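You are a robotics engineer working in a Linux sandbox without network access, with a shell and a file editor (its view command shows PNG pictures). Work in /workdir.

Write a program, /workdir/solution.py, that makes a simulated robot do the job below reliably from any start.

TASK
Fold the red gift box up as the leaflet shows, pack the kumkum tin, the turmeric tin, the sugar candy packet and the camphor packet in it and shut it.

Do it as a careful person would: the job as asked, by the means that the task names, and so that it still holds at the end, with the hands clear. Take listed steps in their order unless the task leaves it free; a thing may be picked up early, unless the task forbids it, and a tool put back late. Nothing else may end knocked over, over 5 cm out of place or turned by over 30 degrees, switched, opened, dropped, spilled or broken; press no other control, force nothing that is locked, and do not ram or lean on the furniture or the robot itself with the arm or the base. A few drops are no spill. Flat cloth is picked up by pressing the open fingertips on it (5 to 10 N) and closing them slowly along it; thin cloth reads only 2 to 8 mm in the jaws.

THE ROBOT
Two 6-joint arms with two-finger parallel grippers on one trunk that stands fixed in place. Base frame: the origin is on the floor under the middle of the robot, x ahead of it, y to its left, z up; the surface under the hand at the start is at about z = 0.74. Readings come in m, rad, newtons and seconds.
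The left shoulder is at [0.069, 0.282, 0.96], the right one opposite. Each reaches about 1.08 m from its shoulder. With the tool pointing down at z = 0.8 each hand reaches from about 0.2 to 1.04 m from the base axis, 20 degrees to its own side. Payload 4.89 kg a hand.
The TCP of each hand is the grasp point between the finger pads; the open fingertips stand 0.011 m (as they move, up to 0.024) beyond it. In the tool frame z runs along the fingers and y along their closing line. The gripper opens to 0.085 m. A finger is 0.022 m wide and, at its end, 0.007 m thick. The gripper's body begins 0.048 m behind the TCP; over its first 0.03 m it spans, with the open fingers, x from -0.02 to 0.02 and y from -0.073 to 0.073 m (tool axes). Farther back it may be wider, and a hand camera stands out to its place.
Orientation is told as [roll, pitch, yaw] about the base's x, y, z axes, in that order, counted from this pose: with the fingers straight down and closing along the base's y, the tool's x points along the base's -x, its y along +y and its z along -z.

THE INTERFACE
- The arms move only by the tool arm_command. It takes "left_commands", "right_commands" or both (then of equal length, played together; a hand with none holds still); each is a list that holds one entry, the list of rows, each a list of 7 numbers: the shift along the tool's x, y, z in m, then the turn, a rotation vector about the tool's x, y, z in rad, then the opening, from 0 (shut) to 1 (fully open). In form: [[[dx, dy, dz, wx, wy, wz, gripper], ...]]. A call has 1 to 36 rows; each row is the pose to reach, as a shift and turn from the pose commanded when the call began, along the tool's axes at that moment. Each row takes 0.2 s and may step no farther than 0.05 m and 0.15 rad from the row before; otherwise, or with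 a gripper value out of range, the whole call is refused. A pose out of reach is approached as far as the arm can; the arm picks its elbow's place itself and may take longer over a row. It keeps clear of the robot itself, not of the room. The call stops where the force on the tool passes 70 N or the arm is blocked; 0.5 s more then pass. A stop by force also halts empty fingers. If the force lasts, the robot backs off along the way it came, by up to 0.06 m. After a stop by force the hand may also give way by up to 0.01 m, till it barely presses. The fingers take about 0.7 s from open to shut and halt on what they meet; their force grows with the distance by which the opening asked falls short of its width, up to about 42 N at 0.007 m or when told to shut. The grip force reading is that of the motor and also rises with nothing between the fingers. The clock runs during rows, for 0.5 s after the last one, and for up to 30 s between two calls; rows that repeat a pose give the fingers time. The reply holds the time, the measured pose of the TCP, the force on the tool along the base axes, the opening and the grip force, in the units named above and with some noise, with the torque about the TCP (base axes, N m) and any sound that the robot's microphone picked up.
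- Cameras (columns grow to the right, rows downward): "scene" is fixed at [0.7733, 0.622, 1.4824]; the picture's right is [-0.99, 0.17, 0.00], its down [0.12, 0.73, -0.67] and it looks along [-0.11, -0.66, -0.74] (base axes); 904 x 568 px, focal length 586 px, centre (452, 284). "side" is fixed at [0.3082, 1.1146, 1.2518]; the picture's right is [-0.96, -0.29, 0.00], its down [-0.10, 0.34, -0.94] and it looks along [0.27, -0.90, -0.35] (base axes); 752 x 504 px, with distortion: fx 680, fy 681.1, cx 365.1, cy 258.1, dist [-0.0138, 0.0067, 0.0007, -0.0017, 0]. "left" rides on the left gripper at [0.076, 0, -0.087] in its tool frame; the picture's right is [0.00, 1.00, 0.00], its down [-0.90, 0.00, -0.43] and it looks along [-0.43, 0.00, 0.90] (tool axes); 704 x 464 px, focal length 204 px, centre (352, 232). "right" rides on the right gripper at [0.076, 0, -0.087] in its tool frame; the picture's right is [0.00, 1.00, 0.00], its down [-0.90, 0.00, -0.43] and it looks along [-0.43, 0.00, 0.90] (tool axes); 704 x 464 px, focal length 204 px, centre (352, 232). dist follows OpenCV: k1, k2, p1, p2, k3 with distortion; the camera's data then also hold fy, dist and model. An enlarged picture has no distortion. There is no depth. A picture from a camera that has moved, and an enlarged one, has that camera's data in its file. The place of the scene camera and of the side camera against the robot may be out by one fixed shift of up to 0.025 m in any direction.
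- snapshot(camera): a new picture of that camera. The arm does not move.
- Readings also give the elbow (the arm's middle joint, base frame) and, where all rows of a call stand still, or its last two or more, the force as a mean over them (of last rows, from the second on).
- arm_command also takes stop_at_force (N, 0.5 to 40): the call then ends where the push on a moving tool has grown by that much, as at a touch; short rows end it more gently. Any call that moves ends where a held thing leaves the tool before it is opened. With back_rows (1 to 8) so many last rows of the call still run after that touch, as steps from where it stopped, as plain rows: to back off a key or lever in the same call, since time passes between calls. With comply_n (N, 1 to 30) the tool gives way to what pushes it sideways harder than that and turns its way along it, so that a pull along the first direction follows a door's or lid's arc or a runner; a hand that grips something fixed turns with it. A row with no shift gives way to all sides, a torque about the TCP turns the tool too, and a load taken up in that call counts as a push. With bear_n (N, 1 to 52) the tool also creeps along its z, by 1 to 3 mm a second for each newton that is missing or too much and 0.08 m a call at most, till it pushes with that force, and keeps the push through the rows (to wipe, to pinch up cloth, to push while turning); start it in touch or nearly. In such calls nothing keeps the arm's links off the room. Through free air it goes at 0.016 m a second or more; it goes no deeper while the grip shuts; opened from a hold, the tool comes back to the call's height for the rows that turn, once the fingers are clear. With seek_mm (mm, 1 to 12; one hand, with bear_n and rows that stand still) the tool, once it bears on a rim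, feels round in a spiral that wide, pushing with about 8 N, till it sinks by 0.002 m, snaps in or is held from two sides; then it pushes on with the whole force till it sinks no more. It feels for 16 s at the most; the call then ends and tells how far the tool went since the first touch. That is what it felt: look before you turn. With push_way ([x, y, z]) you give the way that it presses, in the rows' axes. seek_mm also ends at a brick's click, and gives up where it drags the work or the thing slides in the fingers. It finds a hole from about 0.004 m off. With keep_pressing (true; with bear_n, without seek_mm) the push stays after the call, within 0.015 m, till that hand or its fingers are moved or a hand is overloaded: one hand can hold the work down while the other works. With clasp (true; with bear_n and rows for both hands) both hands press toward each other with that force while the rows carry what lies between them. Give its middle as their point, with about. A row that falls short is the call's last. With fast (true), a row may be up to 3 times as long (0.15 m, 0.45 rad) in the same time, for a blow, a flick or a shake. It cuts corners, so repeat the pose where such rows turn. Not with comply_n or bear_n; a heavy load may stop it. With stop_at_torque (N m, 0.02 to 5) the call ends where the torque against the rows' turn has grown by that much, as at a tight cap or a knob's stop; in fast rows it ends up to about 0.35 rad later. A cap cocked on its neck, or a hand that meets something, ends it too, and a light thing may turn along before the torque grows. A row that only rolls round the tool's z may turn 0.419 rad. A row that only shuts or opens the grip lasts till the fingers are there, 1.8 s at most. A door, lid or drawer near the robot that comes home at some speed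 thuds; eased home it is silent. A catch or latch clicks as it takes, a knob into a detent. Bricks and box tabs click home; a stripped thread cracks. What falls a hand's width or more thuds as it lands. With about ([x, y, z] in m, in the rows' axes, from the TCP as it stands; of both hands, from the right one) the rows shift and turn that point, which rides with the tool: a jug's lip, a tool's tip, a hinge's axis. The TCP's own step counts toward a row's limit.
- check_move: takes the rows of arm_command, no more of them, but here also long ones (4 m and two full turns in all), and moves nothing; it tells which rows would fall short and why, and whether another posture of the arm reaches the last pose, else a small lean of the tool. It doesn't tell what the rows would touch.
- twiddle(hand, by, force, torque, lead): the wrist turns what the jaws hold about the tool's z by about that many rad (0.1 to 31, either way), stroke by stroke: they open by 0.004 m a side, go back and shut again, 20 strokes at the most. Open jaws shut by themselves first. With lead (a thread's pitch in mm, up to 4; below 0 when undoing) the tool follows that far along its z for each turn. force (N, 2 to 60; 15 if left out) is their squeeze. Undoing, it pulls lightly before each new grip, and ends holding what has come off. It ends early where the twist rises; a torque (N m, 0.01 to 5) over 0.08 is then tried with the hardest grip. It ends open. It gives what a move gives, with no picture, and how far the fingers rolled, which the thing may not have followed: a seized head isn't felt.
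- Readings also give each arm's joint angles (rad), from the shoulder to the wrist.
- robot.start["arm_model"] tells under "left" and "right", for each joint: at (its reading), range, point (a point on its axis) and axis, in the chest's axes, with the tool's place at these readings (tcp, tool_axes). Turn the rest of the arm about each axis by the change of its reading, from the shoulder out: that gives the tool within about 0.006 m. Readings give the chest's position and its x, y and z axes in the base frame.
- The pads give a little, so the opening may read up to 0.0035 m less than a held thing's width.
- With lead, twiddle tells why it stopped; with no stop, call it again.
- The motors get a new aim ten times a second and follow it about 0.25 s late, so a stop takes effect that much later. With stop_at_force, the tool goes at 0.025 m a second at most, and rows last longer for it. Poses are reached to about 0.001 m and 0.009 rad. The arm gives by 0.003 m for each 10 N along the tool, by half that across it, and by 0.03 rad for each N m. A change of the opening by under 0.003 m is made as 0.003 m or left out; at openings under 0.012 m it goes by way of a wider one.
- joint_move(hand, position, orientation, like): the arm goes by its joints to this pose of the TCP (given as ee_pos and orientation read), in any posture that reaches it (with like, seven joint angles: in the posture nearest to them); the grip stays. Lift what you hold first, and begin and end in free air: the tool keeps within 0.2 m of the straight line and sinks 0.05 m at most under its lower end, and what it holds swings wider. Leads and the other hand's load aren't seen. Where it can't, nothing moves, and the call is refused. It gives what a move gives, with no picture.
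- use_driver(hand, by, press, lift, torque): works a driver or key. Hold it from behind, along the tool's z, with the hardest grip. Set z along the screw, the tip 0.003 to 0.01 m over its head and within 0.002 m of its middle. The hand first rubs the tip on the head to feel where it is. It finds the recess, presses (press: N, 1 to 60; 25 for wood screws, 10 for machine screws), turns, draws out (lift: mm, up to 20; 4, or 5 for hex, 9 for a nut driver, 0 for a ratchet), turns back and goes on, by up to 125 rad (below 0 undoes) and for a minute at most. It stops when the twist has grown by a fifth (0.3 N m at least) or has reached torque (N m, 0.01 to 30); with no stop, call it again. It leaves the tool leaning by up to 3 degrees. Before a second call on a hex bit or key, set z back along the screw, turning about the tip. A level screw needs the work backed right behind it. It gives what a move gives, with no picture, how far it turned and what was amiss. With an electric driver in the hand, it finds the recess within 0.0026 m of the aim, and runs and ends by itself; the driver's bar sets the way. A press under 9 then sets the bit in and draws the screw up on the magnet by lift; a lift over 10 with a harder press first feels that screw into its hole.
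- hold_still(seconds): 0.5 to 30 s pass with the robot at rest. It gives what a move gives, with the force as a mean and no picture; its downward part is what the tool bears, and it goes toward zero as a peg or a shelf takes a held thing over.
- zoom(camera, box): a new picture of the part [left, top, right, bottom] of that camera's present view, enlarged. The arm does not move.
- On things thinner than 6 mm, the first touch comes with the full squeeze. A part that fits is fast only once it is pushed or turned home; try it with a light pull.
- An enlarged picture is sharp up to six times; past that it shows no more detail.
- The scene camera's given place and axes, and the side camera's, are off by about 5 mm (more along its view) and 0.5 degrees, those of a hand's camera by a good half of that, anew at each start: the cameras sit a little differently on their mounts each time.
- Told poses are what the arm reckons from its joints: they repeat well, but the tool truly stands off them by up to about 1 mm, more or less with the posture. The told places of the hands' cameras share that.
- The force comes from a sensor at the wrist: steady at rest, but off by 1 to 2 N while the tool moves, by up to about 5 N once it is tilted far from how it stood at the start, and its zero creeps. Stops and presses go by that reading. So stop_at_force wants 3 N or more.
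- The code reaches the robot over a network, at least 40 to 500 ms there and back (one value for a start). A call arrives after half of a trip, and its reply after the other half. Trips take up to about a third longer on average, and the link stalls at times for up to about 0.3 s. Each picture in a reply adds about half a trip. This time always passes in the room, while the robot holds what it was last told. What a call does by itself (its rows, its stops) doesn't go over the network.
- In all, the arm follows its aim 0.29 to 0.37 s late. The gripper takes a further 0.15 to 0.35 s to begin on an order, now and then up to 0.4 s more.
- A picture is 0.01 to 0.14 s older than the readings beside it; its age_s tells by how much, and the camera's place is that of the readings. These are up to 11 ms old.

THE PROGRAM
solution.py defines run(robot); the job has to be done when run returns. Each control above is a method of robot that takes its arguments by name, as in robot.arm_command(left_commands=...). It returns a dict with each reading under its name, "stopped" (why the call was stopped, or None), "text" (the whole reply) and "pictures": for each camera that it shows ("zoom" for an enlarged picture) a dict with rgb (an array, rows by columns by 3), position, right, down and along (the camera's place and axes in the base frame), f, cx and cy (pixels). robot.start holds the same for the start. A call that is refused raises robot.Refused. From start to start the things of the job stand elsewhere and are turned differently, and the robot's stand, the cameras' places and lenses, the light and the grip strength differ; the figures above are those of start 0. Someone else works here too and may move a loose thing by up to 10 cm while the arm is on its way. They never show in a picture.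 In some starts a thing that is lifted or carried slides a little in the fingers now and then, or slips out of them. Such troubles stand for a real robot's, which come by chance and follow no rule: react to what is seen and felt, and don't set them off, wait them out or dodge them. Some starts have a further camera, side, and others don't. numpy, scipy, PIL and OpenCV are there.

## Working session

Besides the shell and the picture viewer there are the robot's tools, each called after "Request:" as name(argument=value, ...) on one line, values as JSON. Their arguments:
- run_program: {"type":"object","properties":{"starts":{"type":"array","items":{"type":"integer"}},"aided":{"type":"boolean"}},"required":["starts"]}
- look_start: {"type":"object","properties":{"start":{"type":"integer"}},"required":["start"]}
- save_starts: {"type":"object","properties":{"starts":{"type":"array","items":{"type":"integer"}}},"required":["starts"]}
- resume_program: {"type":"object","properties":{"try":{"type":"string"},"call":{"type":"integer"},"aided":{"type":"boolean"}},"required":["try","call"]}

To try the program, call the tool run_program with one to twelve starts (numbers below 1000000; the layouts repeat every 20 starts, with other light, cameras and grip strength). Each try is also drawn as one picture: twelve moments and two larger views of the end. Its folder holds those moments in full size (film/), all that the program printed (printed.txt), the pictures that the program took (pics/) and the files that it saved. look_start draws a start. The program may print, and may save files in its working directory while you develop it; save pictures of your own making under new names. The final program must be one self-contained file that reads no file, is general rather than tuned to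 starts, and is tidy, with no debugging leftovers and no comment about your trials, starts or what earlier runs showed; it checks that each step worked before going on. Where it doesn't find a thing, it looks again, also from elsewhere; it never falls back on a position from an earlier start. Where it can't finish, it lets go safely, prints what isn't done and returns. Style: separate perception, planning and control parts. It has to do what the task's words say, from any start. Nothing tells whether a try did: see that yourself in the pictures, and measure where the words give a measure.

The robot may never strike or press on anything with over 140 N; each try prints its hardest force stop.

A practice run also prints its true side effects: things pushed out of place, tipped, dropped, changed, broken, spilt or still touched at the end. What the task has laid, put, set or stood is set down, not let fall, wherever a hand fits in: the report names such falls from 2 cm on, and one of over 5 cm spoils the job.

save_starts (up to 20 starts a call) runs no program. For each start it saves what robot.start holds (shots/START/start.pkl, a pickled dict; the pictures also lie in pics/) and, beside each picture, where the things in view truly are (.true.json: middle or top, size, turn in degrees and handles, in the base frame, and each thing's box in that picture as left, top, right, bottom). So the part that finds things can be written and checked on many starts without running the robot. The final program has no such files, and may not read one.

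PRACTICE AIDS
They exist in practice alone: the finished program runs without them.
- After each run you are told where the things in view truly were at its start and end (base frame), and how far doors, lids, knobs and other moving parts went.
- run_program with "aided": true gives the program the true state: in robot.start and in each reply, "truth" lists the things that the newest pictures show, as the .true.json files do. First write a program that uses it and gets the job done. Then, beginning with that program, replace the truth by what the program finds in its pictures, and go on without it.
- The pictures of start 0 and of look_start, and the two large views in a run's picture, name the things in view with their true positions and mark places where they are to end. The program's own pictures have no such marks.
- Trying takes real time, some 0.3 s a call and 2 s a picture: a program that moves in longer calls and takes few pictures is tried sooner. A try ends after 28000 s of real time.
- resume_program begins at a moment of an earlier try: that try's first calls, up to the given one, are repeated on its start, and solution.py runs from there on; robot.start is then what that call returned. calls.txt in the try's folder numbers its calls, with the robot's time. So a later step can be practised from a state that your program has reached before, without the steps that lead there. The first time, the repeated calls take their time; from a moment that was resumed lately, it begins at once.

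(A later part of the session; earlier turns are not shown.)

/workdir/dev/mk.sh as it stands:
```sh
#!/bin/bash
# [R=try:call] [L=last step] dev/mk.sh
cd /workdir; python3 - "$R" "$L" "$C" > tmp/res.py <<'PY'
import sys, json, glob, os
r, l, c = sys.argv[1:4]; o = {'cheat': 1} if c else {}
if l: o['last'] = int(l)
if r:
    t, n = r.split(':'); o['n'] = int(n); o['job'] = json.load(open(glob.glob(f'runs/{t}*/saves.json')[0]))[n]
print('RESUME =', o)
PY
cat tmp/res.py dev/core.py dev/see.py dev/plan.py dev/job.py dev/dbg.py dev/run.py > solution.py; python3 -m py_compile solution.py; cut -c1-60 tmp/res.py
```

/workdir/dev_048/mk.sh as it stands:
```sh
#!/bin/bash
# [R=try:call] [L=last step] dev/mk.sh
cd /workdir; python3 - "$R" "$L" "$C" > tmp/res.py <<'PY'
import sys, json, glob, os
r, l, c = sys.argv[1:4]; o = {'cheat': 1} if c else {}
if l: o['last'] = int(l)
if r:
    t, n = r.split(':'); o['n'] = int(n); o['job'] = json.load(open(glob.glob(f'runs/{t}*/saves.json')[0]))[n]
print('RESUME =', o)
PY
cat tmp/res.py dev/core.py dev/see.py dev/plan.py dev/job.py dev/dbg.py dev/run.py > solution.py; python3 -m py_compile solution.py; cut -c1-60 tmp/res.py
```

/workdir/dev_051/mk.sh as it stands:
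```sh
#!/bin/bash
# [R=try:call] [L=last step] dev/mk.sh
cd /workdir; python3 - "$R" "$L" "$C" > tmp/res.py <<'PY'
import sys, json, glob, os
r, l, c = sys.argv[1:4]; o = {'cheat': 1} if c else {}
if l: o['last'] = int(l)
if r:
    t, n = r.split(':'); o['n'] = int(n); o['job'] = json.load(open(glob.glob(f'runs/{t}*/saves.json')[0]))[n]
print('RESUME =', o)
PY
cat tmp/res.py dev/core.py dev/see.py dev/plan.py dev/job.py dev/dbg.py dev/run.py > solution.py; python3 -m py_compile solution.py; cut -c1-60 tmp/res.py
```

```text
truly, parts that move: red gift box left front ear turns from 90 (shut) to 0 (open) degrees: -0 at the start, -71.1 to 154.9 on the way, 89.5 at the end; red gift box left wall top turns from 90 (shut) to 0 (open) degrees: 0 at the start, 0 to 99.1 on the way, 88.4 at the end; red gift box left inner wall turns from 90 (shut) to 0 (open) degrees: 0 at the start, 0 to 109.8 on the way, 90.8 at the end; red gift box left outer wall turns from 90 (shut) to 0 (open) degrees: -0 at the start, -0.2 to 90.4 on the way, 89.5 at the end; red gift box left back ear turns from 90 (shut) to 0 (open) degrees: 0 at the start, -70.2 to 156.8 on the way, 89.5 at the end; red gift box front wall turns from 90 (shut) to 0 (open) degrees: 0 at the start, 0 to 158.6 on the way, 89.4 at the end; red gift box back wall turns from 90 (shut) to 0 (open) degrees: -0 at the start, -0 to 160.1 on the way, 91 at the end; red gift box left lid wing turns from 90 (shut) to 0 (open) degrees: 0 at the start, 0 to 159.2 on the way, 91.2 at the end
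Trying to shut the lid: the lid doesn't go down.
The box is folded, packed and shut.

start 63: the program ran to its end; ended at 606 s after 347 calls; force stops 1, the hardest at 70 N; side effects: none; picture: runs/056_start63/film.png
truly, at the start (base frame, m): red gift box middle [0.614, 0.017, 0.741], turned -111.0 degrees; kumkum tin middle [0.712, 0.276, 0.752], turned 1.0 degrees; red gift box inside top [0.617, 0.015, 0.743], turned -111.0 degrees; turmeric tin middle [0.918, 0.048, 0.752], turned 50.0 degrees; sugar candy packet middle [0.563, -0.407, 0.752], turned -74.0 degrees; camphor packet middle [0.754, -0.226, 0.751], turned 100.0 degrees; red gift box left front ear middle [0.579, 0.154, 0.741], turned to -0.0 degrees (shut 90.0, open 0.0); red gift box left wall top middle [0.669, 0.158, 0.741], turned to 0.0 degrees (shut 90.0, open 0.0); red gift box left outer wall middle [0.658, 0.129, 0.741], turned to -0.0 degrees (shut 90.0, open 0.0); red gift box left inner wall middle [0.68, 0.186, 0.741], turned to 0.0 degrees (shut 90.0, open 0.0); red gift box front wall middle [0.536, 0.047, 0.741], turned to 0.0 degrees (shut 90.0, open 0.0); red gift box left back ear middle [0.733, 0.093, 0.741], turned to 0.0 degrees (shut 90.0, open 0.0); red gift box back wall middle [0.692, -0.014, 0.741], turned to -0.0 degrees (shut 90.0, open 0.0); red gift box right front ear middle [0.495, -0.06, 0.741], turned to -0.0 degrees (shut 90.0, open 0.0); red gift box left lid wing middle [0.807, 0.05, 0.741], turned to 0.0 degrees (shut 90.0, open 0.0); red gift box right lid wing middle [0.732, -0.14, 0.741], turned to 0.0 degrees (shut 90.0, open 0.0)
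truly, at the end (base frame, m): red gift box middle [0.575, -0.003, 0.741], turned -89.0 degrees; kumkum tin middle [0.551, 0.002, 0.755], turned 31.0 degrees; red gift box inside top [0.579, -0.003, 0.743], turned -89.0 degrees; turmeric tin middle [0.598, 0.002, 0.755], turned 79.0 degrees; sugar candy packet middle [0.573, -0.057, 0.755], turned 2.0 degrees; camphor packet middle [0.568, 0.053, 0.754], turned 2.0 degrees; red gift box right wall top middle [0.576, -0.093, 0.797], turned to 90.3 degrees (shut 90.0, open 0.0); red gift box left wall top middle [0.574, 0.087, 0.797], turned to 88.4 degrees (shut 90.0, open 0.0); red gift box right front ear middle [0.544, -0.094, 0.768], turned to 89.5 degrees (shut 90.0, open 0.0); red gift box left front ear middle [0.542, 0.087, 0.768], turned to 89.5 degrees (shut 90.0, open 0.0); red gift box right outer wall middle [0.576, -0.097, 0.769], turned to 89.5 degrees (shut 90.0, open 0.0); red gift box left outer wall middle [0.574, 0.09, 0.769], turned to 89.5 degrees (shut 90.0, open 0.0); red gift box right lid wing middle [0.575, -0.086, 0.775], turned to 88.8 degrees (shut 90.0, open 0.0); red gift box left lid wing middle [0.573, 0.079, 0.775], turned to 88.8 degrees (shut 90.0, open 0.0); red gift box right inner wall middle [0.576, -0.09, 0.769], turned to 88.9 degrees (shut 90.0, open 0.0); red gift box left inner wall middle [0.574, 0.083, 0.77], turned to 90.9 degrees (shut 90.0, open 0.0)
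truly, parts that move: red gift box left front ear turns from 90 (shut) to 0 (open) degrees: -0 at the start, -60.1 to 155.8 on the way, 89.5 at the end; red gift box left wall top turns from 90 (shut) to 0 (open) degrees: 0 at the start, 0 to 99 on the way, 88.4 at the end; red gift box left outer wall turns from 90 (shut) to 0 (open) degrees: -0 at the start, -0.2 to 90.4 on the way, 89.5 at the end; red gift box left inner wall turns from 90 (shut) to 0 (open) degrees: 0 at the start, 0 to 110.6 on the way, 90.9 at the end; red gift box front wall turns from 90 (shut) to 0 (open) degrees: 0 at the start, -0.2 to 155.2 on the way, 89.3 at the end; red gift box left back ear turns from 90 (shut) to 0 (open) degrees: 0 at the start, -70.2 to 156.2 on the way, 89.5 at the end; red gift box back wall turns from 90 (shut) to 0 (open) degrees: -0 at the start, -0 to 160 on the way, 91.1 at the end; red gift box right front ear turns from 90 (shut) to 0 (open) degrees: -0 at the start, -60.1 to 155.3 on the way, 89.5 at the end
The box is folded, packed and shut.

start 64: the program ran to its end; ended at 643 s after 352 calls; force stops 0; side effects: none; picture: runs/056_start64/film.png
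truly, at the start (base frame, m): red gift box middle [0.469, 0.005, 0.741], turned -150.0 degrees; kumkum tin middle [0.441, 0.202, 0.752], turned 140.0 degrees; red gift box inside top [0.471, 0.002, 0.743], turned -150.0 degrees; turmeric tin middle [0.637, 0.31, 0.752], turned -128.0 degrees; sugar candy packet middle [0.407, -0.306, 0.752], turned 128.0 degrees; camphor packet middle [0.528, -0.343, 0.751], turned -78.0 degrees; red gift box left front ear middle [0.527, 0.134, 0.741], turned to -0.0 degrees (shut 90.0, open 0.0); red gift box left inner wall middle [0.627, 0.096, 0.741], turned to 0.0 degrees (shut 90.0, open 0.0); red gift box left wall top middle [0.601, 0.081, 0.741], turned to 0.0 degrees (shut 90.0, open 0.0); red gift box left outer wall middle [0.574, 0.066, 0.741], turned to -0.0 degrees (shut 90.0, open 0.0); red gift box tuck flap middle [0.592, -0.207, 0.741], turned to -0.0 degrees (shut 90.0, open 0.0); red gift box front wall middle [0.427, 0.078, 0.741], turned to 0.0 degrees (shut 90.0, open 0.0); red gift box lid middle [0.553, -0.139, 0.741], turned to -0.0 degrees (shut 90.0, open 0.0); red gift box right lid wing middle [0.465, -0.191, 0.741], turned to 0.0 degrees (shut 90.0, open 0.0); red gift box left back ear middle [0.61, -0.009, 0.741], turned to 0.0 degrees (shut 90.0, open 0.0); red gift box left lid wing middle [0.641, -0.089, 0.741], turned to 0.0 degrees (shut 90.0, open 0.0)
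truly, at the end (base frame, m): red gift box middle [0.535, 0.001, 0.741], turned -90.0 degrees; kumkum tin middle [0.514, 0.006, 0.755], turned 129.0 degrees; red gift box inside top [0.539, 0.001, 0.743], turned -90.0 degrees; turmeric tin middle [0.561, 0.005, 0.755], turned -113.0 degrees; sugar candy packet middle [0.53, -0.049, 0.755], turned 180.0 degrees; camphor packet middle [0.529, 0.055, 0.754], turned 0.0 degrees; red gift box right wall top middle [0.535, -0.09, 0.797], turned to 89.4 degrees (shut 90.0, open 0.0); red gift box left wall top middle [0.535, 0.091, 0.797], turned to 88.0 degrees (shut 90.0, open 0.0); red gift box right front ear middle [0.503, -0.09, 0.768], turned to 89.5 degrees (shut 90.0, open 0.0); red gift box right outer wall middle [0.535, -0.093, 0.769], turned to 89.5 degrees (shut 90.0, open 0.0); red gift box left front ear middle [0.503, 0.091, 0.768], turned to 89.5 degrees (shut 90.0, open 0.0); red gift box right lid wing middle [0.535, -0.081, 0.776], turned to 91.3 degrees (shut 90.0, open 0.0); red gift box left outer wall middle [0.535, 0.094, 0.769], turned to 89.5 degrees (shut 90.0, open 0.0); red gift box left lid wing middle [0.535, 0.083, 0.776], turned to 88.9 degrees (shut 90.0, open 0.0); red gift box right inner wall middle [0.535, -0.086, 0.77], turned to 89.9 degrees (shut 90.0, open 0.0); red gift box left inner wall middle [0.535, 0.087, 0.77], turned to 91.2 degrees (shut 90.0, open 0.0)
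truly, parts that move: red gift box left front ear turns from 90 (shut) to 0 (open) degrees: -0 at the start, -72.2 to 157.8 on the way, 89.5 at the end; red gift box left inner wall turns from 90 (shut) to 0 (open) degrees: 0 at the start, 0 to 109.7 on the way, 91.2 at the end; red gift box left wall top turns from 90 (shut) to 0 (open) degrees: 0 at the start, 0 to 99.2 on the way, 88 at the end; red gift box left outer wall turns from 90 (shut) to 0 (open) degrees: -0 at the start, -0.2 to 90.4 on the way, 89.5 at the end; red gift box tuck flap turns from 90 (shut) to 0 (open) degrees: -0 at the start, -0 to 104.7 on the way, 89.9 at the end; red gift box front wall turns from 90 (shut) to 0 (open) degrees: 0 at the start, 0 to 159 on the way, 89.3 at the end; red gift box lid turns from 90 (shut) to 0 (open) degrees: -0 at the start, -8.6 to 89.7 on the way, 89.7 at the end; red gift box right lid wing turns from 90 (shut) to 0 (open) degrees: 0 at the start, 0 to 159.5 on the way, 91.3 at the end
The box is folded, packed and shut.

start 65: the program ran to its end; ended at 738 s after 348 calls; force stops 0; side effects: none; picture: runs/056_start65/film.png
truly, at the start (base frame, m): red gift box middle [0.674, 0.045, 0.741], turned -173.0 degrees; kumkum tin middle [0.708, 0.222, 0.752], turned -51.0 degrees; red gift box inside top [0.675, 0.041, 0.743], turned -173.0 degrees; turmeric tin middle [0.556, 0.198, 0.752], turned -109.0 degrees; sugar candy packet middle [0.548, -0.395, 0.752], turned -117.0 degrees; camphor packet middle [0.629, -0.441, 0.751], turned -81.0 degrees; red gift box right front ear middle [0.551, 0.114, 0.741], turned to -0.0 degrees (shut 90.0, open 0.0); red gift box right lid wing middle [0.592, -0.133, 0.741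], turned to 0.0 degrees (shut 90.0, open 0.0); red gift box right outer wall middle [0.554, 0.031, 0.741], turned to -0.0 degrees (shut 90.0, open 0.0); red gift box right wall top middle [0.523, 0.028, 0.741], turned to -0.0 degrees (shut 90.0, open 0.0); red gift box front wall middle [0.665, 0.128, 0.741], turned to 0.0 degrees (shut 90.0, open 0.0); red gift box right inner wall middle [0.493, 0.024, 0.741], turned to -0.0 degrees (shut 90.0, open 0.0); red gift box right back ear middle [0.57, -0.05, 0.741], turned to 0.0 degrees (shut 90.0, open 0.0); red gift box tuck flap middle [0.702, -0.199, 0.741], turned to -0.0 degrees (shut 90.0, open 0.0); red gift box lid middle [0.693, -0.12, 0.741], turned to -0.0 degrees (shut 90.0, open 0.0); red gift box back wall middle [0.684, -0.039, 0.741], turned to -0.0 degrees (shut 90.0, open 0.0)
truly, at the end (base frame, m): red gift box middle [0.569, -0.001, 0.741], turned -90.0 degrees; kumkum tin middle [0.546, 0.004, 0.755], turned -24.0 degrees; red gift box inside top [0.573, -0.001, 0.743], turned -90.0 degrees; turmeric tin middle [0.592, 0.004, 0.755], turned -64.0 degrees; sugar candy packet middle [0.565, -0.052, 0.755], turned 180.0 degrees; camphor packet middle [0.561, 0.056, 0.754], turned 1.0 degrees; red gift box left wall top middle [0.568, 0.09, 0.797], turned to 88.3 degrees (shut 90.0, open 0.0); red gift box right wall top middle [0.569, -0.091, 0.797], turned to 89.1 degrees (shut 90.0, open 0.0); red gift box left front ear middle [0.536, 0.089, 0.768], turned to 89.5 degrees (shut 90.0, open 0.0); red gift box right front ear middle [0.537, -0.091, 0.768], turned to 89.5 degrees (shut 90.0, open 0.0); red gift box left outer wall middle [0.568, 0.093, 0.769], turned to 89.5 degrees (shut 90.0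, open 0.0); red gift box right outer wall middle [0.569, -0.094, 0.769], turned to 89.5 degrees (shut 90.0, open 0.0); red gift box left lid wing middle [0.568, 0.081, 0.775], turned to 90.3 degrees (shut 90.0, open 0.0); red gift box right lid wing middle [0.569, -0.083, 0.775], turned to 89.1 degrees (shut 90.0, open 0.0); red gift box left inner wall middle [0.568, 0.086, 0.77], turned to 91.0 degrees (shut 90.0, open 0.0); red gift box right inner wall middle [0.569, -0.087, 0.77], turned to 90.2 degrees (shut 90.0, open 0.0)
truly, parts that move: red gift box right front ear turns from 90 (shut) to 0 (open) degrees: -0 at the start, -69.5 to 157.4 on the way, 89.5 at the end; red gift box right lid wing turns from 90 (shut) to 0 (open) degrees: 0 at the start, 0 to 155.4 on the way, 89.1 at the end; red gift box right outer wall turns from 90 (shut) to 0 (open) degrees: -0 at the start, -0 to 90.4 on the way, 89.5 at the end; red gift box right wall top turns from 90 (shut) to 0 (open) degrees: -0 at the start, -0 to 99.1 on the way, 89.1 at the end; red gift box front wall turns from 90 (shut) to 0 (open) degrees: 0 at the start, -0.3 to 158.1 on the way, 89.4 at the end; red gift box right inner wall turns from 90 (shut) to 0 (open) degrees: -0 at the start, -0 to 109.6 on the way, 90.2 at the end; red gift box right back ear turns from 90 (shut) to 0 (open) degrees: 0 at the start, -70.9 to 153.1 on the way, 89.5 at the end; red gift box tuck flap turns from 90 (shut) to 0 (open) degrees: -0 at the start, -0 to 116.7 on the way, 89.6 at the end
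The box is folded, packed and shut.

start 66: the program ran to its end; ended at 655 s after 321 calls; force stops 0; side effects: none; picture: runs/056_start66/film.png
truly, at the start (base frame, m): red gift box middle [0.587, 0.009, 0.741], turned -66.0 degrees; kumkum tin middle [0.641, 0.237, 0.752], turned 110.0 degrees; red gift box inside top [0.59, 0.01, 0.743], turned -66.0 degrees; turmeric tin middle [0.717, 0.255, 0.752], turned 84.0 degrees; sugar candy packet middle [0.559, -0.338, 0.752], turned 21.0 degrees; camphor packet middle [0.706, -0.316, 0.751], turned 95.0 degrees; red gift box left inner wall middle [0.514, 0.176, 0.741], turned to 0.0 degrees (shut 90.0, open 0.0); red gift box left back ear middle [0.616, 0.147, 0.741], turned to 0.0 degrees (shut 90.0, open 0.0); red gift box left wall top middle [0.526, 0.148, 0.741], turned to 0.0 degrees (shut 90.0, open 0.0); red gift box left outer wall middle [0.538, 0.12, 0.741], turned to -0.0 degrees (shut 90.0, open 0.0); red gift box left lid wing middle [0.699, 0.169, 0.741], turned to 0.0 degrees (shut 90.0, open 0.0); red gift box left front ear middle [0.465, 0.081, 0.741], turned to -0.0 degrees (shut 90.0, open 0.0); red gift box right inner wall middle [0.66, -0.158, 0.741], turned to 0.0 degrees (shut 90.0, open 0.0); red gift box back wall middle [0.664, 0.042, 0.741], turned to -0.0 degrees (shut 90.0, open 0.0); red gift box right wall top middle [0.647, -0.13, 0.741], turned to 0.0 degrees (shut 90.0, open 0.0); red gift box lid middle [0.739, 0.075, 0.741], turned to -0.0 degrees (shut 90.0, open 0.0)
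truly, at the end (base frame, m): red gift box middle [0.569, 0.04, 0.741], turned -90.0 degrees; kumkum tin middle [0.545, 0.045, 0.755], turned 128.0 degrees; red gift box inside top [0.573, 0.04, 0.743], turned -90.0 degrees; turmeric tin middle [0.593, 0.045, 0.755], turned 102.0 degrees; sugar candy packet middle [0.565, -0.011, 0.755], turned -1.0 degrees; camphor packet middle [0.562, 0.095, 0.754], turned -179.0 degrees; red gift box right wall top middle [0.569, -0.05, 0.797], turned to 89.1 degrees (shut 90.0, open 0.0); red gift box left wall top middle [0.57, 0.13, 0.796], turned to 93.2 degrees (shut 90.0, open 0.0); red gift box right front ear middle [0.537, -0.05, 0.768], turned to 89.5 degrees (shut 90.0, open 0.0); red gift box left front ear middle [0.538, 0.13, 0.768], turned to 89.5 degrees (shut 90.0, open 0.0); red gift box left outer wall middle [0.57, 0.133, 0.769], turned to 89.5 degrees (shut 90.0, open 0.0); red gift box right outer wall middle [0.569, -0.054, 0.769], turned to 89.5 degrees (shut 90.0, open 0.0); red gift box right lid wing middle [0.569, -0.042, 0.775], turned to 89.9 degrees (shut 90.0, open 0.0); red gift box left lid wing middle [0.57, 0.121, 0.775], turned to 91.6 degrees (shut 90.0, open 0.0); red gift box right inner wall middle [0.569, -0.047, 0.77], turned to 90.2 degrees (shut 90.0, open 0.0); red gift box left inner wall middle [0.57, 0.126, 0.769], turned to 86.0 degrees (shut 90.0, open 0.0)
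truly, parts that move: red gift box left inner wall turns from 90 (shut) to 0 (open) degrees: 0 at the start, 0 to 109.6 on the way, 86 at the end; red gift box left back ear turns from 90 (shut) to 0 (open) degrees: 0 at the start, -64.7 to 156.1 on the way, 89.5 at the end; red gift box left wall top turns from 90 (shut) to 0 (open) degrees: 0 at the start, 0 to 99 on the way, 93.2 at the end; red gift box left outer wall turns from 90 (shut) to 0 (open) degrees: -0 at the start, -0.1 to 90.4 on the way, 89.5 at the end; red gift box left lid wing turns from 90 (shut) to 0 (open) degrees: 0 at the start, 0 to 160 on the way, 91.6 at the end; red gift box left front ear turns from 90 (shut) to 0 (open) degrees: -0 at the start, -70.6 to 155 on the way, 89.5 at the end; red gift box right inner wall turns from 90 (shut) to 0 (open) degrees: 0 at the start, 0 to 103 on the way, 90.2 at the end; red gift box back wall turns from 90 (shut) to 0 (open) degrees: -0 at the start, -0 to 158.3 on the way, 91 at the end
The box is folded, packed and shut.

start 67: the program ran to its end; ended at 770 s after 433 calls; force stops 0; side effects: none; picture: runs/056_start67/film.png
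truly, at the start (base frame, m): red gift box middle [0.515, -0.124, 0.741], turned -135.0 degrees; kumkum tin middle [0.736, 0.232, 0.752], turned 122.0 degrees; red gift box inside top [0.518, -0.126, 0.743], turned -135.0 degrees; turmeric tin middle [0.658, 0.36, 0.752], turned 105.0 degrees; sugar candy packet middle [0.523, -0.383, 0.752], turned 142.0 degrees; camphor packet middle [0.624, -0.424, 0.751], turned 100.0 degrees; red gift box right lid wing middle [0.56, -0.315, 0.741], turned to 0.0 degrees (shut 90.0, open 0.0); red gift box right back ear middle [0.491, -0.263, 0.741], turned to 0.0 degrees (shut 90.0, open 0.0); red gift box lid middle [0.632, -0.242, 0.741], turned to -0.0 degrees (shut 90.0, open 0.0); red gift box tuck flap middle [0.687, -0.298, 0.741], turned to -0.0 degrees (shut 90.0, open 0.0); red gift box back wall middle [0.574, -0.183, 0.741], turned to -0.0 degrees (shut 90.0, open 0.0); red gift box right outer wall middle [0.429, -0.209, 0.741], turned to -0.0 degrees (shut 90.0, open 0.0); red gift box right wall top middle [0.407, -0.23, 0.741], turned to 0.0 degrees (shut 90.0, open 0.0); red gift box right inner wall middle [0.385, -0.252, 0.741], turned to 0.0 degrees (shut 90.0, open 0.0); red gift box left lid wing middle [0.705, -0.171, 0.741], turned to 0.0 degrees (shut 90.0, open 0.0); red gift box left front ear middle [0.538, 0.016, 0.741], turned to -0.0 degrees (shut 90.0, open 0.0)
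truly, at the end (base frame, m): red gift box middle [0.533, 0.0, 0.741], turned -90.0 degrees; kumkum tin middle [0.511, 0.006, 0.755], turned 139.0 degrees; red gift box inside top [0.537, 0.0, 0.743], turned -90.0 degrees; turmeric tin middle [0.558, 0.005, 0.755], turned 107.0 degrees; sugar candy packet middle [0.527, -0.05, 0.755], turned -2.0 degrees; camphor packet middle [0.527, 0.057, 0.754], turned -178.0 degrees; red gift box right wall top middle [0.533, -0.09, 0.797], turned to 90.3 degrees (shut 90.0, open 0.0); red gift box left wall top middle [0.533, 0.09, 0.796], turned to 93.8 degrees (shut 90.0, open 0.0); red gift box right front ear middle [0.501, -0.09, 0.768], turned to 89.5 degrees (shut 90.0, open 0.0); red gift box left front ear middle [0.501, 0.09, 0.768], turned to 89.5 degrees (shut 90.0, open 0.0); red gift box right outer wall middle [0.533, -0.094, 0.769], turned to 89.5 degrees (shut 90.0, open 0.0); red gift box left outer wall middle [0.533, 0.093, 0.769], turned to 89.5 degrees (shut 90.0, open 0.0); red gift box right lid wing middle [0.533, -0.082, 0.775], turned to 90.7 degrees (shut 90.0, open 0.0); red gift box left lid wing middle [0.533, 0.082, 0.775], turned to 88.8 degrees (shut 90.0, open 0.0); red gift box right inner wall middle [0.533, -0.087, 0.769], turned to 88.9 degrees (shut 90.0, open 0.0); red gift box left inner wall middle [0.533, 0.086, 0.769], turned to 85.5 degrees (shut 90.0, open 0.0)
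truly, parts that move: red gift box right lid wing turns from 90 (shut) to 0 (open) degrees: 0 at the start, 0 to 158.6 on the way, 90.7 at the end; red gift box right back ear turns from 90 (shut) to 0 (open) degrees: 0 at the start, -68.9 to 156.6 on the way, 89.5 at the end; red gift box lid turns from 90 (shut) to 0 (open) degrees: -0 at the start, -9 to 90.4 on the way, 90.4 at the end; red gift box tuck flap turns from 90 (shut) to 0 (open) degrees: -0 at the start, -0 to 106.8 on the way, 89.1 at the end; red gift box back wall turns from 90 (shut) to 0 (open) degrees: -0 at the start, -0 to 159.7 on the way, 91 at the end; red gift box right outer wall turns from 90 (shut) to 0 (open) degrees: -0 at the start, -0 to 90.4 on the way, 89.5 at the end; red gift box right wall top turns from 90 (shut) to 0 (open) degrees: 0 at the start, 0 to 99.2 on the way, 90.3 at the end; red gift box right inner wall turns from 90 (shut) to 0 (open) degrees: 0 at the start, 0 to 110.3 on the way, 88.9 at the end
Trying to pack the sugar candy packet: stopped in row 15 (right hand): the held thing left the tool; the commanded pose is now the measured one.
Trying to pack the sugar candy packet: stopped in row 17 (right hand): the held thing left the tool; the commanded pose is now the measured one.
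The box is folded, packed and shut.

start 68: the program ran to its end; ended at 674 s after 351 calls; force stops 0; side effects: none; picture: runs/056_start68/film.png
truly, at the start (base frame, m): red gift box middle [0.673, 0.044, 0.741], turned -105.0 degrees; kumkum tin middle [0.829, 0.307, 0.752], turned -103.0 degrees; red gift box inside top [0.677, 0.043, 0.743], turned -105.0 degrees; turmeric tin middle [0.65, 0.378, 0.752], turned 56.0 degrees; sugar candy packet middle [0.759, -0.269, 0.752], turned 164.0 degrees; camphor packet middle [0.803, -0.172, 0.751], turned 57.0 degrees; red gift box right inner wall middle [0.625, -0.131, 0.741], turned to 0.0 degrees (shut 90.0, open 0.0); red gift box right wall top middle [0.633, -0.102, 0.741], turned to 0.0 degrees (shut 90.0, open 0.0); red gift box right outer wall middle [0.641, -0.072, 0.741], turned to -0.0 degrees (shut 90.0, open 0.0); red gift box right back ear middle [0.722, -0.088, 0.741], turned to 0.0 degrees (shut 90.0, open 0.0); red gift box right front ear middle [0.563, -0.044, 0.741], turned to -0.0 degrees (shut 90.0, open 0.0); red gift box left front ear middle [0.624, 0.177, 0.741], turned to -0.0 degrees (shut 90.0, open 0.0); red gift box left inner wall middle [0.722, 0.22, 0.741], turned to 0.0 degrees (shut 90.0, open 0.0); red gift box left wall top middle [0.714, 0.191, 0.741], turned to 0.0 degrees (shut 90.0, open 0.0); red gift box left outer wall middle [0.705, 0.161, 0.741], turned to -0.0 degrees (shut 90.0, open 0.0); red gift box right lid wing middle [0.808, -0.099, 0.741], turned to 0.0 degrees (shut 90.0, open 0.0)
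truly, at the end (base frame, m): red gift box middle [0.567, 0.036, 0.741], turned -89.0 degrees; kumkum tin middle [0.545, 0.041, 0.755], turned -102.0 degrees; red gift box inside top [0.571, 0.036, 0.743], turned -89.0 degrees; turmeric tin middle [0.593, 0.042, 0.755], turned 60.0 degrees; sugar candy packet middle [0.563, -0.015, 0.755], turned 180.0 degrees; camphor packet middle [0.561, 0.093, 0.754], turned 2.0 degrees; red gift box right wall top middle [0.568, -0.054, 0.797], turned to 88.7 degrees (shut 90.0, open 0.0); red gift box left wall top middle [0.567, 0.127, 0.796], turned to 92.1 degrees (shut 90.0, open 0.0); red gift box right front ear middle [0.536, -0.054, 0.768], turned to 89.5 degrees (shut 90.0, open 0.0); red gift box right outer wall middle [0.568, -0.057, 0.769], turned to 89.5 degrees (shut 90.0, open 0.0); red gift box left front ear middle [0.535, 0.126, 0.768], turned to 89.5 degrees (shut 90.0, open 0.0); red gift box right lid wing middle [0.568, -0.045, 0.775], turned to 91.6 degrees (shut 90.0, open 0.0); red gift box left outer wall middle [0.567, 0.13, 0.769], turned to 89.5 degrees (shut 90.0, open 0.0); red gift box right inner wall middle [0.568, -0.05, 0.77], turned to 90.6 degrees (shut 90.0, open 0.0); red gift box left lid wing middle [0.567, 0.119, 0.775], turned to 89.6 degrees (shut 90.0, open 0.0); red gift box left inner wall middle [0.567, 0.123, 0.769], turned to 87.1 degrees (shut 90.0, open 0.0)
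truly, parts that move: red gift box right inner wall turns from 90 (shut) to 0 (open) degrees: 0 at the start, 0 to 110.8 on the way, 90.6 at the end; red gift box right wall top turns from 90 (shut) to 0 (open) degrees: 0 at the start, 0 to 99.1 on the way, 88.7 at the end; red gift box right outer wall turns from 90 (shut) to 0 (open) degrees: -0 at the start, -0.1 to 90.4 on the way, 89.5 at the end; red gift box right back ear turns from 90 (shut) to 0 (open) degrees: 0 at the start, -72.2 to 157.5 on the way, 89.5 at the end; red gift box right front ear turns from 90 (shut) to 0 (open) degrees: -0 at the start, -71.7 to 156.2 on the way, 89.5 at the end; red gift box left front ear turns from 90 (shut) to 0 (open) degrees: -0 at the start, -71.7 to 157.6 on the way, 89.5 at the end; red gift box left inner wall turns from 90 (shut) to 0 (open) degrees: 0 at the start, 0 to 110 on the way, 87.1 at the end; red gift box left wall top turns from 90 (shut) to 0 (open) degrees: 0 at the start, 0 to 99.2 on the way, 92.1 at the end
The box is folded, packed and shut.

start 69: the program ran to its end; ended at 682 s after 399 calls; force stops 0; side effects: none; picture: runs/056_start69/film.png
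truly, at the start (base frame, m): red gift box middle [0.628, 0.026, 0.741], turned 122.0 degrees; kumkum tin middle [0.527, 0.471, 0.752], turned 159.0 degrees; red gift box inside top [0.625, 0.024, 0.743], turned 122.0 degrees; turmeric tin middle [0.779, 0.201, 0.752], turned -133.0 degrees; sugar candy packet middle [0.461, -0.217, 0.752], turned 33.0 degrees; camphor packet middle [0.743, -0.274, 0.751], turned 173.0 degrees; red gift box left back ear middle [0.62, -0.115, 0.741], turned to 0.0 degrees (shut 90.0, open 0.0); red gift box left lid wing middle [0.542, -0.15, 0.741], turned to 0.0 degrees (shut 90.0, open 0.0); red gift box left wall top middle [0.71, -0.102, 0.741], turned to 0.0 degrees (shut 90.0, open 0.0); red gift box left outer wall middle [0.693, -0.076, 0.741], turned to -0.0 degrees (shut 90.0, open 0.0); red gift box left inner wall middle [0.726, -0.128, 0.741], turned to 0.0 degrees (shut 90.0, open 0.0); red gift box back wall middle [0.557, -0.019, 0.741], turned to -0.0 degrees (shut 90.0, open 0.0); red gift box lid middle [0.488, -0.063, 0.741], turned to -0.0 degrees (shut 90.0, open 0.0); red gift box left front ear middle [0.76, -0.026, 0.741], turned to -0.0 degrees (shut 90.0, open 0.0); red gift box tuck flap middle [0.422, -0.105, 0.741], turned to -0.0 degrees (shut 90.0, open 0.0); red gift box right front ear middle [0.637, 0.167, 0.741], turned to -0.0 degrees (shut 90.0, open 0.0)
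truly, at the end (base frame, m): red gift box middle [0.533, 0.035, 0.741], turned -91.0 degrees; kumkum tin middle [0.509, 0.04, 0.755], turned 155.0 degrees; red gift box inside top [0.537, 0.035, 0.743], turned -91.0 degrees; turmeric tin middle [0.557, 0.039, 0.755], turned -124.0 degrees; sugar candy packet middle [0.528, -0.017, 0.755], turned 0.0 degrees; camphor packet middle [0.526, 0.091, 0.754], turned -177.0 degrees; red gift box left wall top middle [0.534, 0.125, 0.797], turned to 86.0 degrees (shut 90.0, open 0.0); red gift box right wall top middle [0.532, -0.055, 0.796], turned to 90.7 degrees (shut 90.0, open 0.0); red gift box left front ear middle [0.502, 0.126, 0.768], turned to 89.5 degrees (shut 90.0, open 0.0); red gift box right front ear middle [0.5, -0.055, 0.768], turned to 89.5 degrees (shut 90.0, open 0.0); red gift box left outer wall middle [0.534, 0.129, 0.769], turned to 89.5 degrees (shut 90.0, open 0.0); red gift box right outer wall middle [0.532, -0.058, 0.769], turned to 89.5 degrees (shut 90.0, open 0.0); red gift box right lid wing middle [0.532, -0.047, 0.775], turned to 89.3 degrees (shut 90.0, open 0.0); red gift box left lid wing middle [0.534, 0.117, 0.775], turned to 90.3 degrees (shut 90.0, open 0.0); red gift box left inner wall middle [0.534, 0.122, 0.77], turned to 93.2 degrees (shut 90.0, open 0.0); red gift box right inner wall middle [0.532, -0.051, 0.769], turned to 88.6 degrees (shut 90.0, open 0.0)
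truly, parts that move: red gift box left back ear turns from 90 (shut) to 0 (open) degrees: 0 at the start, -71.9 to 155 on the way, 89.5 at the end; red gift box left lid wing turns from 90 (shut) to 0 (open) degrees: 0 at the start, 0 to 158.3 on the way, 90.3 at the end; red gift box left wall top turns from 90 (shut) to 0 (open) degrees: 0 at the start, 0 to 99 on the way, 86 at the end; red gift box left outer wall turns from 90 (shut) to 0 (open) degrees: -0 at the start, -0.2 to 90.4 on the way, 89.5 at the end; red gift box left inner wall turns from 90 (shut) to 0 (open) degrees: 0 at the start, 0 to 110.8 on the way, 93.2 at the end; red gift box back wall turns from 90 (shut) to 0 (open) degrees: -0 at the start, -0.2 to 160.7 on the way, 91 at the end; red gift box lid turns from 90 (shut) to 0 (open) degrees: -0 at the start, -9.7 to 90.4 on the way, 90.4 at the end; red gift box left front ear turns from 90 (shut) to 0 (open) degrees: -0 at the start, -71.7 to 155.6 on the way, 89.5 at the end
The box is folded, packed and shut.

start 70: the program ran to its end; ended at 530 s after 256 calls; force stops 1, the hardest at 70 N; side effects: none; picture: runs/056_start70/film.png
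truly, at the start (base frame, m): red gift box middle [0.66, 0.077, 0.741], turned -152.0 degrees; kumkum tin middle [0.749, 0.295, 0.752], turned -158.0 degrees; red gift box inside top [0.662, 0.074, 0.743], turned -152.0 degrees; turmeric tin middle [0.639, 0.334, 0.752], turned 95.0 degrees; sugar candy packet middle [0.713, -0.246, 0.752], turned 35.0 degrees; camphor packet middle [0.584, -0.184, 0.751], turned -28.0 degrees; red gift box front wall middle [0.62, 0.151, 0.741], turned to 0.0 degrees (shut 90.0, open 0.0); red gift box left front ear middle [0.722, 0.204, 0.741], turned to -0.0 degrees (shut 90.0, open 0.0); red gift box right front ear middle [0.52, 0.095, 0.741], turned to -0.0 degrees (shut 90.0, open 0.0); red gift box right lid wing middle [0.65, -0.119, 0.741], turned to 0.0 degrees (shut 90.0, open 0.0); red gift box tuck flap middle [0.777, -0.138, 0.741], turned to -0.0 degrees (shut 90.0, open 0.0); red gift box lid middle [0.74, -0.069, 0.741], turned to -0.0 degrees (shut 90.0, open 0.0); red gift box right back ear middle [0.599, -0.05, 0.741], turned to 0.0 degrees (shut 90.0, open 0.0); red gift box left outer wall middle [0.767, 0.135, 0.741], turned to -0.0 degrees (shut 90.0, open 0.0); red gift box right outer wall middle [0.554, 0.019, 0.741], turned to -0.0 degrees (shut 90.0, open 0.0); red gift box left wall top middle [0.794, 0.149, 0.741], turned to 0.0 degrees (shut 90.0, open 0.0)
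truly, at the end (base frame, m): red gift box middle [0.566, 0.037, 0.741], turned -89.0 degrees; kumkum tin middle [0.769, 0.36, 0.752], turned -143.0 degrees; red gift box inside top [0.57, 0.037, 0.743], turned -89.0 degrees; turmeric tin middle [0.634, 0.375, 0.752], turned 97.0 degrees; sugar candy packet middle [0.635, -0.345, 0.752], turned 0.0 degrees; camphor packet middle [0.754, -0.33, 0.751], turned 0.0 degrees; red gift box right lid wing middle [0.626, -0.064, 0.853], turned to 0.1 degrees (shut 90.0, open 0.0); red gift box right inner wall middle [0.569, -0.145, 0.742], turned to -0.1 degrees (shut 90.0, open 0.0); red gift box right front ear middle [0.536, -0.055, 0.767], turned to 87.5 degrees (shut 90.0, open 0.0); red gift box right wall top middle [0.568, -0.115, 0.742], turned to 0.0 degrees (shut 90.0, open 0.0); red gift box left lid wing middle [0.624, 0.14, 0.853], turned to 0.1 degrees (shut 90.0, open 0.0); red gift box right outer wall middle [0.568, -0.084, 0.742], turned to 0.6 degrees (shut 90.0, open 0.0); red gift box right back ear middle [0.6, -0.055, 0.768], turned to 85.5 degrees (shut 90.0, open 0.0); red gift box left inner wall middle [0.564, 0.173, 0.785], turned to 68.3 degrees (shut 90.0, open 0.0); red gift box tuck flap middle [0.626, 0.038, 0.93], turned to 0.6 degrees (shut 90.0, open 0.0); red gift box lid middle [0.625, 0.038, 0.851], turned to 0.1 degrees (shut 90.0, open 0.0)
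truly, parts that move: red gift box front wall turns from 90 (shut) to 0 (open) degrees: 0 at the start, -0.5 to 158.2 on the way, 90.9 at the end; red gift box left front ear turns from 90 (shut) to 0 (open) degrees: -0 at the start, -69.8 to 157.5 on the way, 87 at the end; red gift box right front ear turns from 90 (shut) to 0 (open) degrees: -0 at the start, -69.8 to 157.6 on the way, 87.5 at the end; red gift box right lid wing turns from 90 (shut) to 0 (open) degrees: 0 at the start, 0 to 0.1 on the way, 0.1 at the end; red gift box tuck flap turns from 90 (shut) to 0 (open) degrees: -0 at the start, -0 to 3.7 on the way, 0.6 at the end; red gift box lid turns from 90 (shut) to 0 (open) degrees: -0 at the start, -10.2 to 16.9 on the way, 0.1 at the end; red gift box right back ear turns from 90 (shut) to 0 (open) degrees: 0 at the start, -64.3 to 155.1 on the way, 85.5 at the end; red gift box left outer wall turns from 90 (shut) to 0 (open) degrees: -0 at the start, -0.2 to 90.2 on the way, 15.2 at the end
Trying to fold and lock the left side: the tabs didn't click.
Trying to fold and lock the left side: the blank's edge isn't where it was seen.
Trying to fold and lock the left side: the blank's edge isn't where it was seen.
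Trying to fold and lock the left side: the blank's edge isn't where it was seen.
Not done: fold and lock the left side; fold and lock the right side; fold the left wing; fold the right wing; pack the sugar candy packet; pack the camphor packet; pack the turmeric tin; pack the kumkum tin; fold the flap; shut the lid.

start 71: the program ran to its end; ended at 631 s after 355 calls; force stops 0; side effects: none; picture: runs/056_start71/film.png
truly, at the start (base frame, m): red gift box middle [0.54, -0.006, 0.741], turned 135.0 degrees; kumkum tin middle [0.467, 0.316, 0.752], turned -155.0 degrees; red gift box inside top [0.537, -0.009, 0.743], turned 135.0 degrees; turmeric tin middle [0.551, 0.373, 0.752], turned 35.0 degrees; sugar candy packet middle [0.62, -0.304, 0.752], turned 62.0 degrees; camphor packet middle [0.529, -0.323, 0.751], turned 92.0 degrees; red gift box left inner wall middle [0.668, -0.136, 0.741], turned to 0.0 degrees (shut 90.0, open 0.0); red gift box left wall top middle [0.646, -0.115, 0.741], turned to 0.0 degrees (shut 90.0, open 0.0); red gift box left back ear middle [0.561, -0.146, 0.741], turned to 0.0 degrees (shut 90.0, open 0.0); red gift box right front ear middle [0.518, 0.133, 0.741], turned to -0.0 degrees (shut 90.0, open 0.0); red gift box left outer wall middle [0.625, -0.093, 0.741], turned to -0.0 degrees (shut 90.0, open 0.0); red gift box left lid wing middle [0.492, -0.197, 0.741], turned to 0.0 degrees (shut 90.0, open 0.0); red gift box front wall middle [0.599, 0.052, 0.741], turned to 0.0 degrees (shut 90.0, open 0.0); red gift box left front ear middle [0.679, -0.03, 0.741], turned to -0.0 degrees (shut 90.0, open 0.0); red gift box right outer wall middle [0.455, 0.08, 0.741], turned to -0.0 degrees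 (shut 90.0, open 0.0); red gift box right wall top middle [0.433, 0.102, 0.741], turned to 0.0 degrees (shut 90.0, open 0.0)
truly, at the end (base frame, m): red gift box middle [0.535, -0.002, 0.741], turned -90.0 degrees; kumkum tin middle [0.511, 0.006, 0.755], turned -140.0 degrees; red gift box inside top [0.539, -0.003, 0.743], turned -90.0 degrees; turmeric tin middle [0.559, 0.004, 0.755], turned 36.0 degrees; sugar candy packet middle [0.531, -0.054, 0.755], turned 0.0 degrees; camphor packet middle [0.531, 0.056, 0.754], turned -178.0 degrees; red gift box right wall top middle [0.535, -0.093, 0.797], turned to 86.2 degrees (shut 90.0, open 0.0); red gift box left wall top middle [0.536, 0.088, 0.797], turned to 86.0 degrees (shut 90.0, open 0.0); red gift box right front ear middle [0.503, -0.092, 0.768], turned to 89.5 degrees (shut 90.0, open 0.0); red gift box left front ear middle [0.504, 0.088, 0.768], turned to 89.5 degrees (shut 90.0, open 0.0); red gift box right outer wall middle [0.535, -0.096, 0.769], turned to 89.5 degrees (shut 90.0, open 0.0); red gift box right lid wing middle [0.534, -0.084, 0.776], turned to 91.4 degrees (shut 90.0, open 0.0); red gift box left outer wall middle [0.536, 0.091, 0.769], turned to 89.5 degrees (shut 90.0, open 0.0); red gift box left lid wing middle [0.536, 0.079, 0.776], turned to 90.6 degrees (shut 90.0, open 0.0); red gift box right inner wall middle [0.535, -0.089, 0.77], turned to 93.0 degrees (shut 90.0, open 0.0); red gift box left inner wall middle [0.536, 0.084, 0.77], turned to 93.2 degrees (shut 90.0, open 0.0)
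truly, parts that move: red gift box left inner wall turns from 90 (shut) to 0 (open) degrees: 0 at the start, 0 to 111.3 on the way, 93.2 at the end; red gift box left wall top turns from 90 (shut) to 0 (open) degrees: 0 at the start, 0 to 99.1 on the way, 86 at the end; red gift box left back ear turns from 90 (shut) to 0 (open) degrees: 0 at the start, -61 to 155.5 on the way, 89.5 at the end; red gift box right front ear turns from 90 (shut) to 0 (open) degrees: -0 at the start, -70.9 to 153.4 on the way, 89.5 at the end; red gift box left outer wall turns from 90 (shut) to 0 (open) degrees: -0 at the start, -0.1 to 90.4 on the way, 89.5 at the end; red gift box left lid wing turns from 90 (shut) to 0 (open) degrees: 0 at the start, 0 to 158.8 on the way, 90.6 at the end; red gift box front wall turns from 90 (shut) to 0 (open) degrees: 0 at the start, -0.2 to 158.6 on the way, 89.2 at the end; red gift box left front ear turns from 90 (shut) to 0 (open) degrees: -0 at the start, -70.9 to 153.5 on the way, 89.5 at the end
The box is folded, packed and shut.
```

```bash
cd /workdir; ls runs/056_start61 runs/056_start61/film; ls runs/056_start61/pics | grep -c png; ls runs/056_start61/pics | grep zoom | grep png | tr '\n' ' '; sed -n '255,275p' runs/056_start61/calls.txt | cut -c1-220
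```

```text
runs/056_start61:
calls.txt
film
film.png
pics
printed.txt
solution.py

runs/056_start61/film:
00_0s.png
01_36s.png
02_68s.png
03_106s.png
04_135s.png
05_197s.png
06_247s.png
07_349s.png
08_433s.png
09_595s.png
10_699s.png
11_809s.png
120
014_zoom.png 028_zoom.png 270_zoom.png 283_zoom.png 284_zoom.png 300_zoom.png 301_zoom.png 304_zoom.png 321_zoom.png 322_zoom.png 328_zoom.png 335_zoom.png 338_zoom.png 349_zoom.png 362_zoom.png 363_zoom.png 379_zoom.png 380_zoom.png 383_zoom.png 396_zoom.png 397_zoom.png 400_zoom.png 412_zoom.png 413_zoom.png 255 497.1 s arm_command
256 497.3 s snapshot
257 497.6 s snapshot
258 498.0 s zoom
259 498.3 s zoom
260 501.4 s arm_command
261 501.6 s snapshot
262 501.9 s zoom
263 503.2 s arm_command
264 505.1 s arm_command
265 507.6 s arm_command
266 509.4 s arm_command
267 513.0 s arm_command
268 515.2 s arm_command
269 516.3 s arm_command
270 519.3 s arm_command
271 520.9 s arm_command
272 522.5 s arm_command
273 522.7 s snapshot
274 523.0 s snapshot
275 524.6 s arm_command
```

View /workdir/runs/056_start70/film.png

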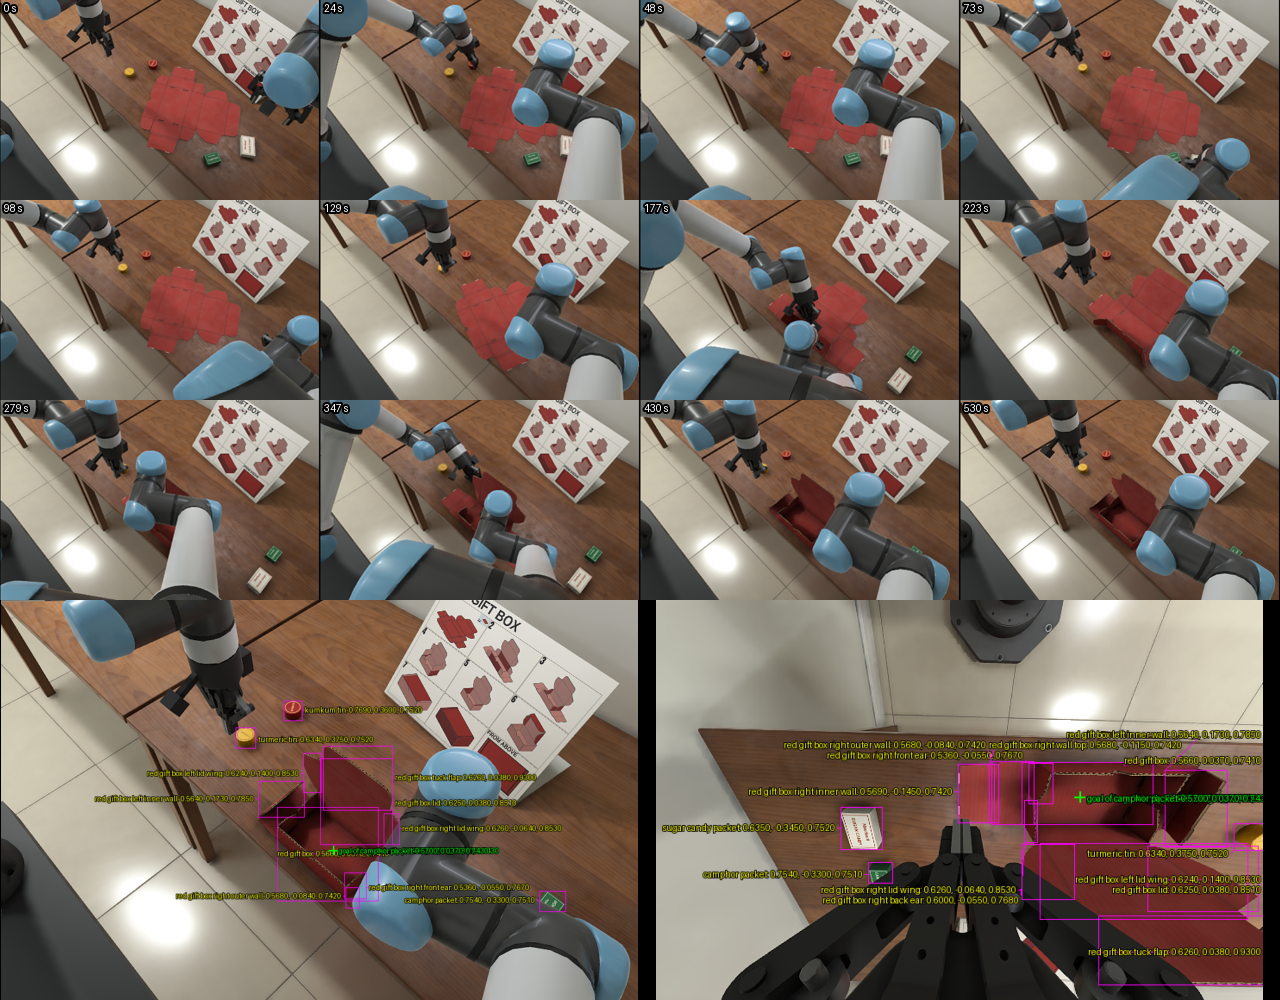

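```bash
cd /workdir; cp solution.py final_056.py; dev/mk.sh; grep -n "stop\|limit" runs/056_start70/calls.txt | head; sed -n '170,200p' runs/056_start70/calls.txt | tr '\n' ';'
```

```text
RESUME = {}
170 331.4 s arm_command;171 333.1 s arm_command;172 336.6 s arm_command;173 338.3 s arm_command;174 341.1 s arm_command;175 342.9 s hold_still;176 344.8 s arm_command;177 347.4 s arm_command;178 349.1 s arm_command;179 351.8 s arm_command;180 353.7 s hold_still;181 356.4 s arm_command;182 360.0 s arm_command;183 363.9 s arm_command;184 366.6 s arm_command;185 367.0 s snapshot;186 370.9 s arm_command;187 373.2 s arm_command;188 375.0 s arm_command;189 377.1 s arm_command;190 379.0 s arm_command;191 386.0 s arm_command;192 390.5 s arm_command;193 392.0 s arm_command;194 393.1 s arm_command;195 395.4 s arm_command;196 397.6 s arm_command;197 402.1 s arm_command;198 404.0 s arm_command;199 405.3 s arm_command;200 407.6 s arm_command;
```

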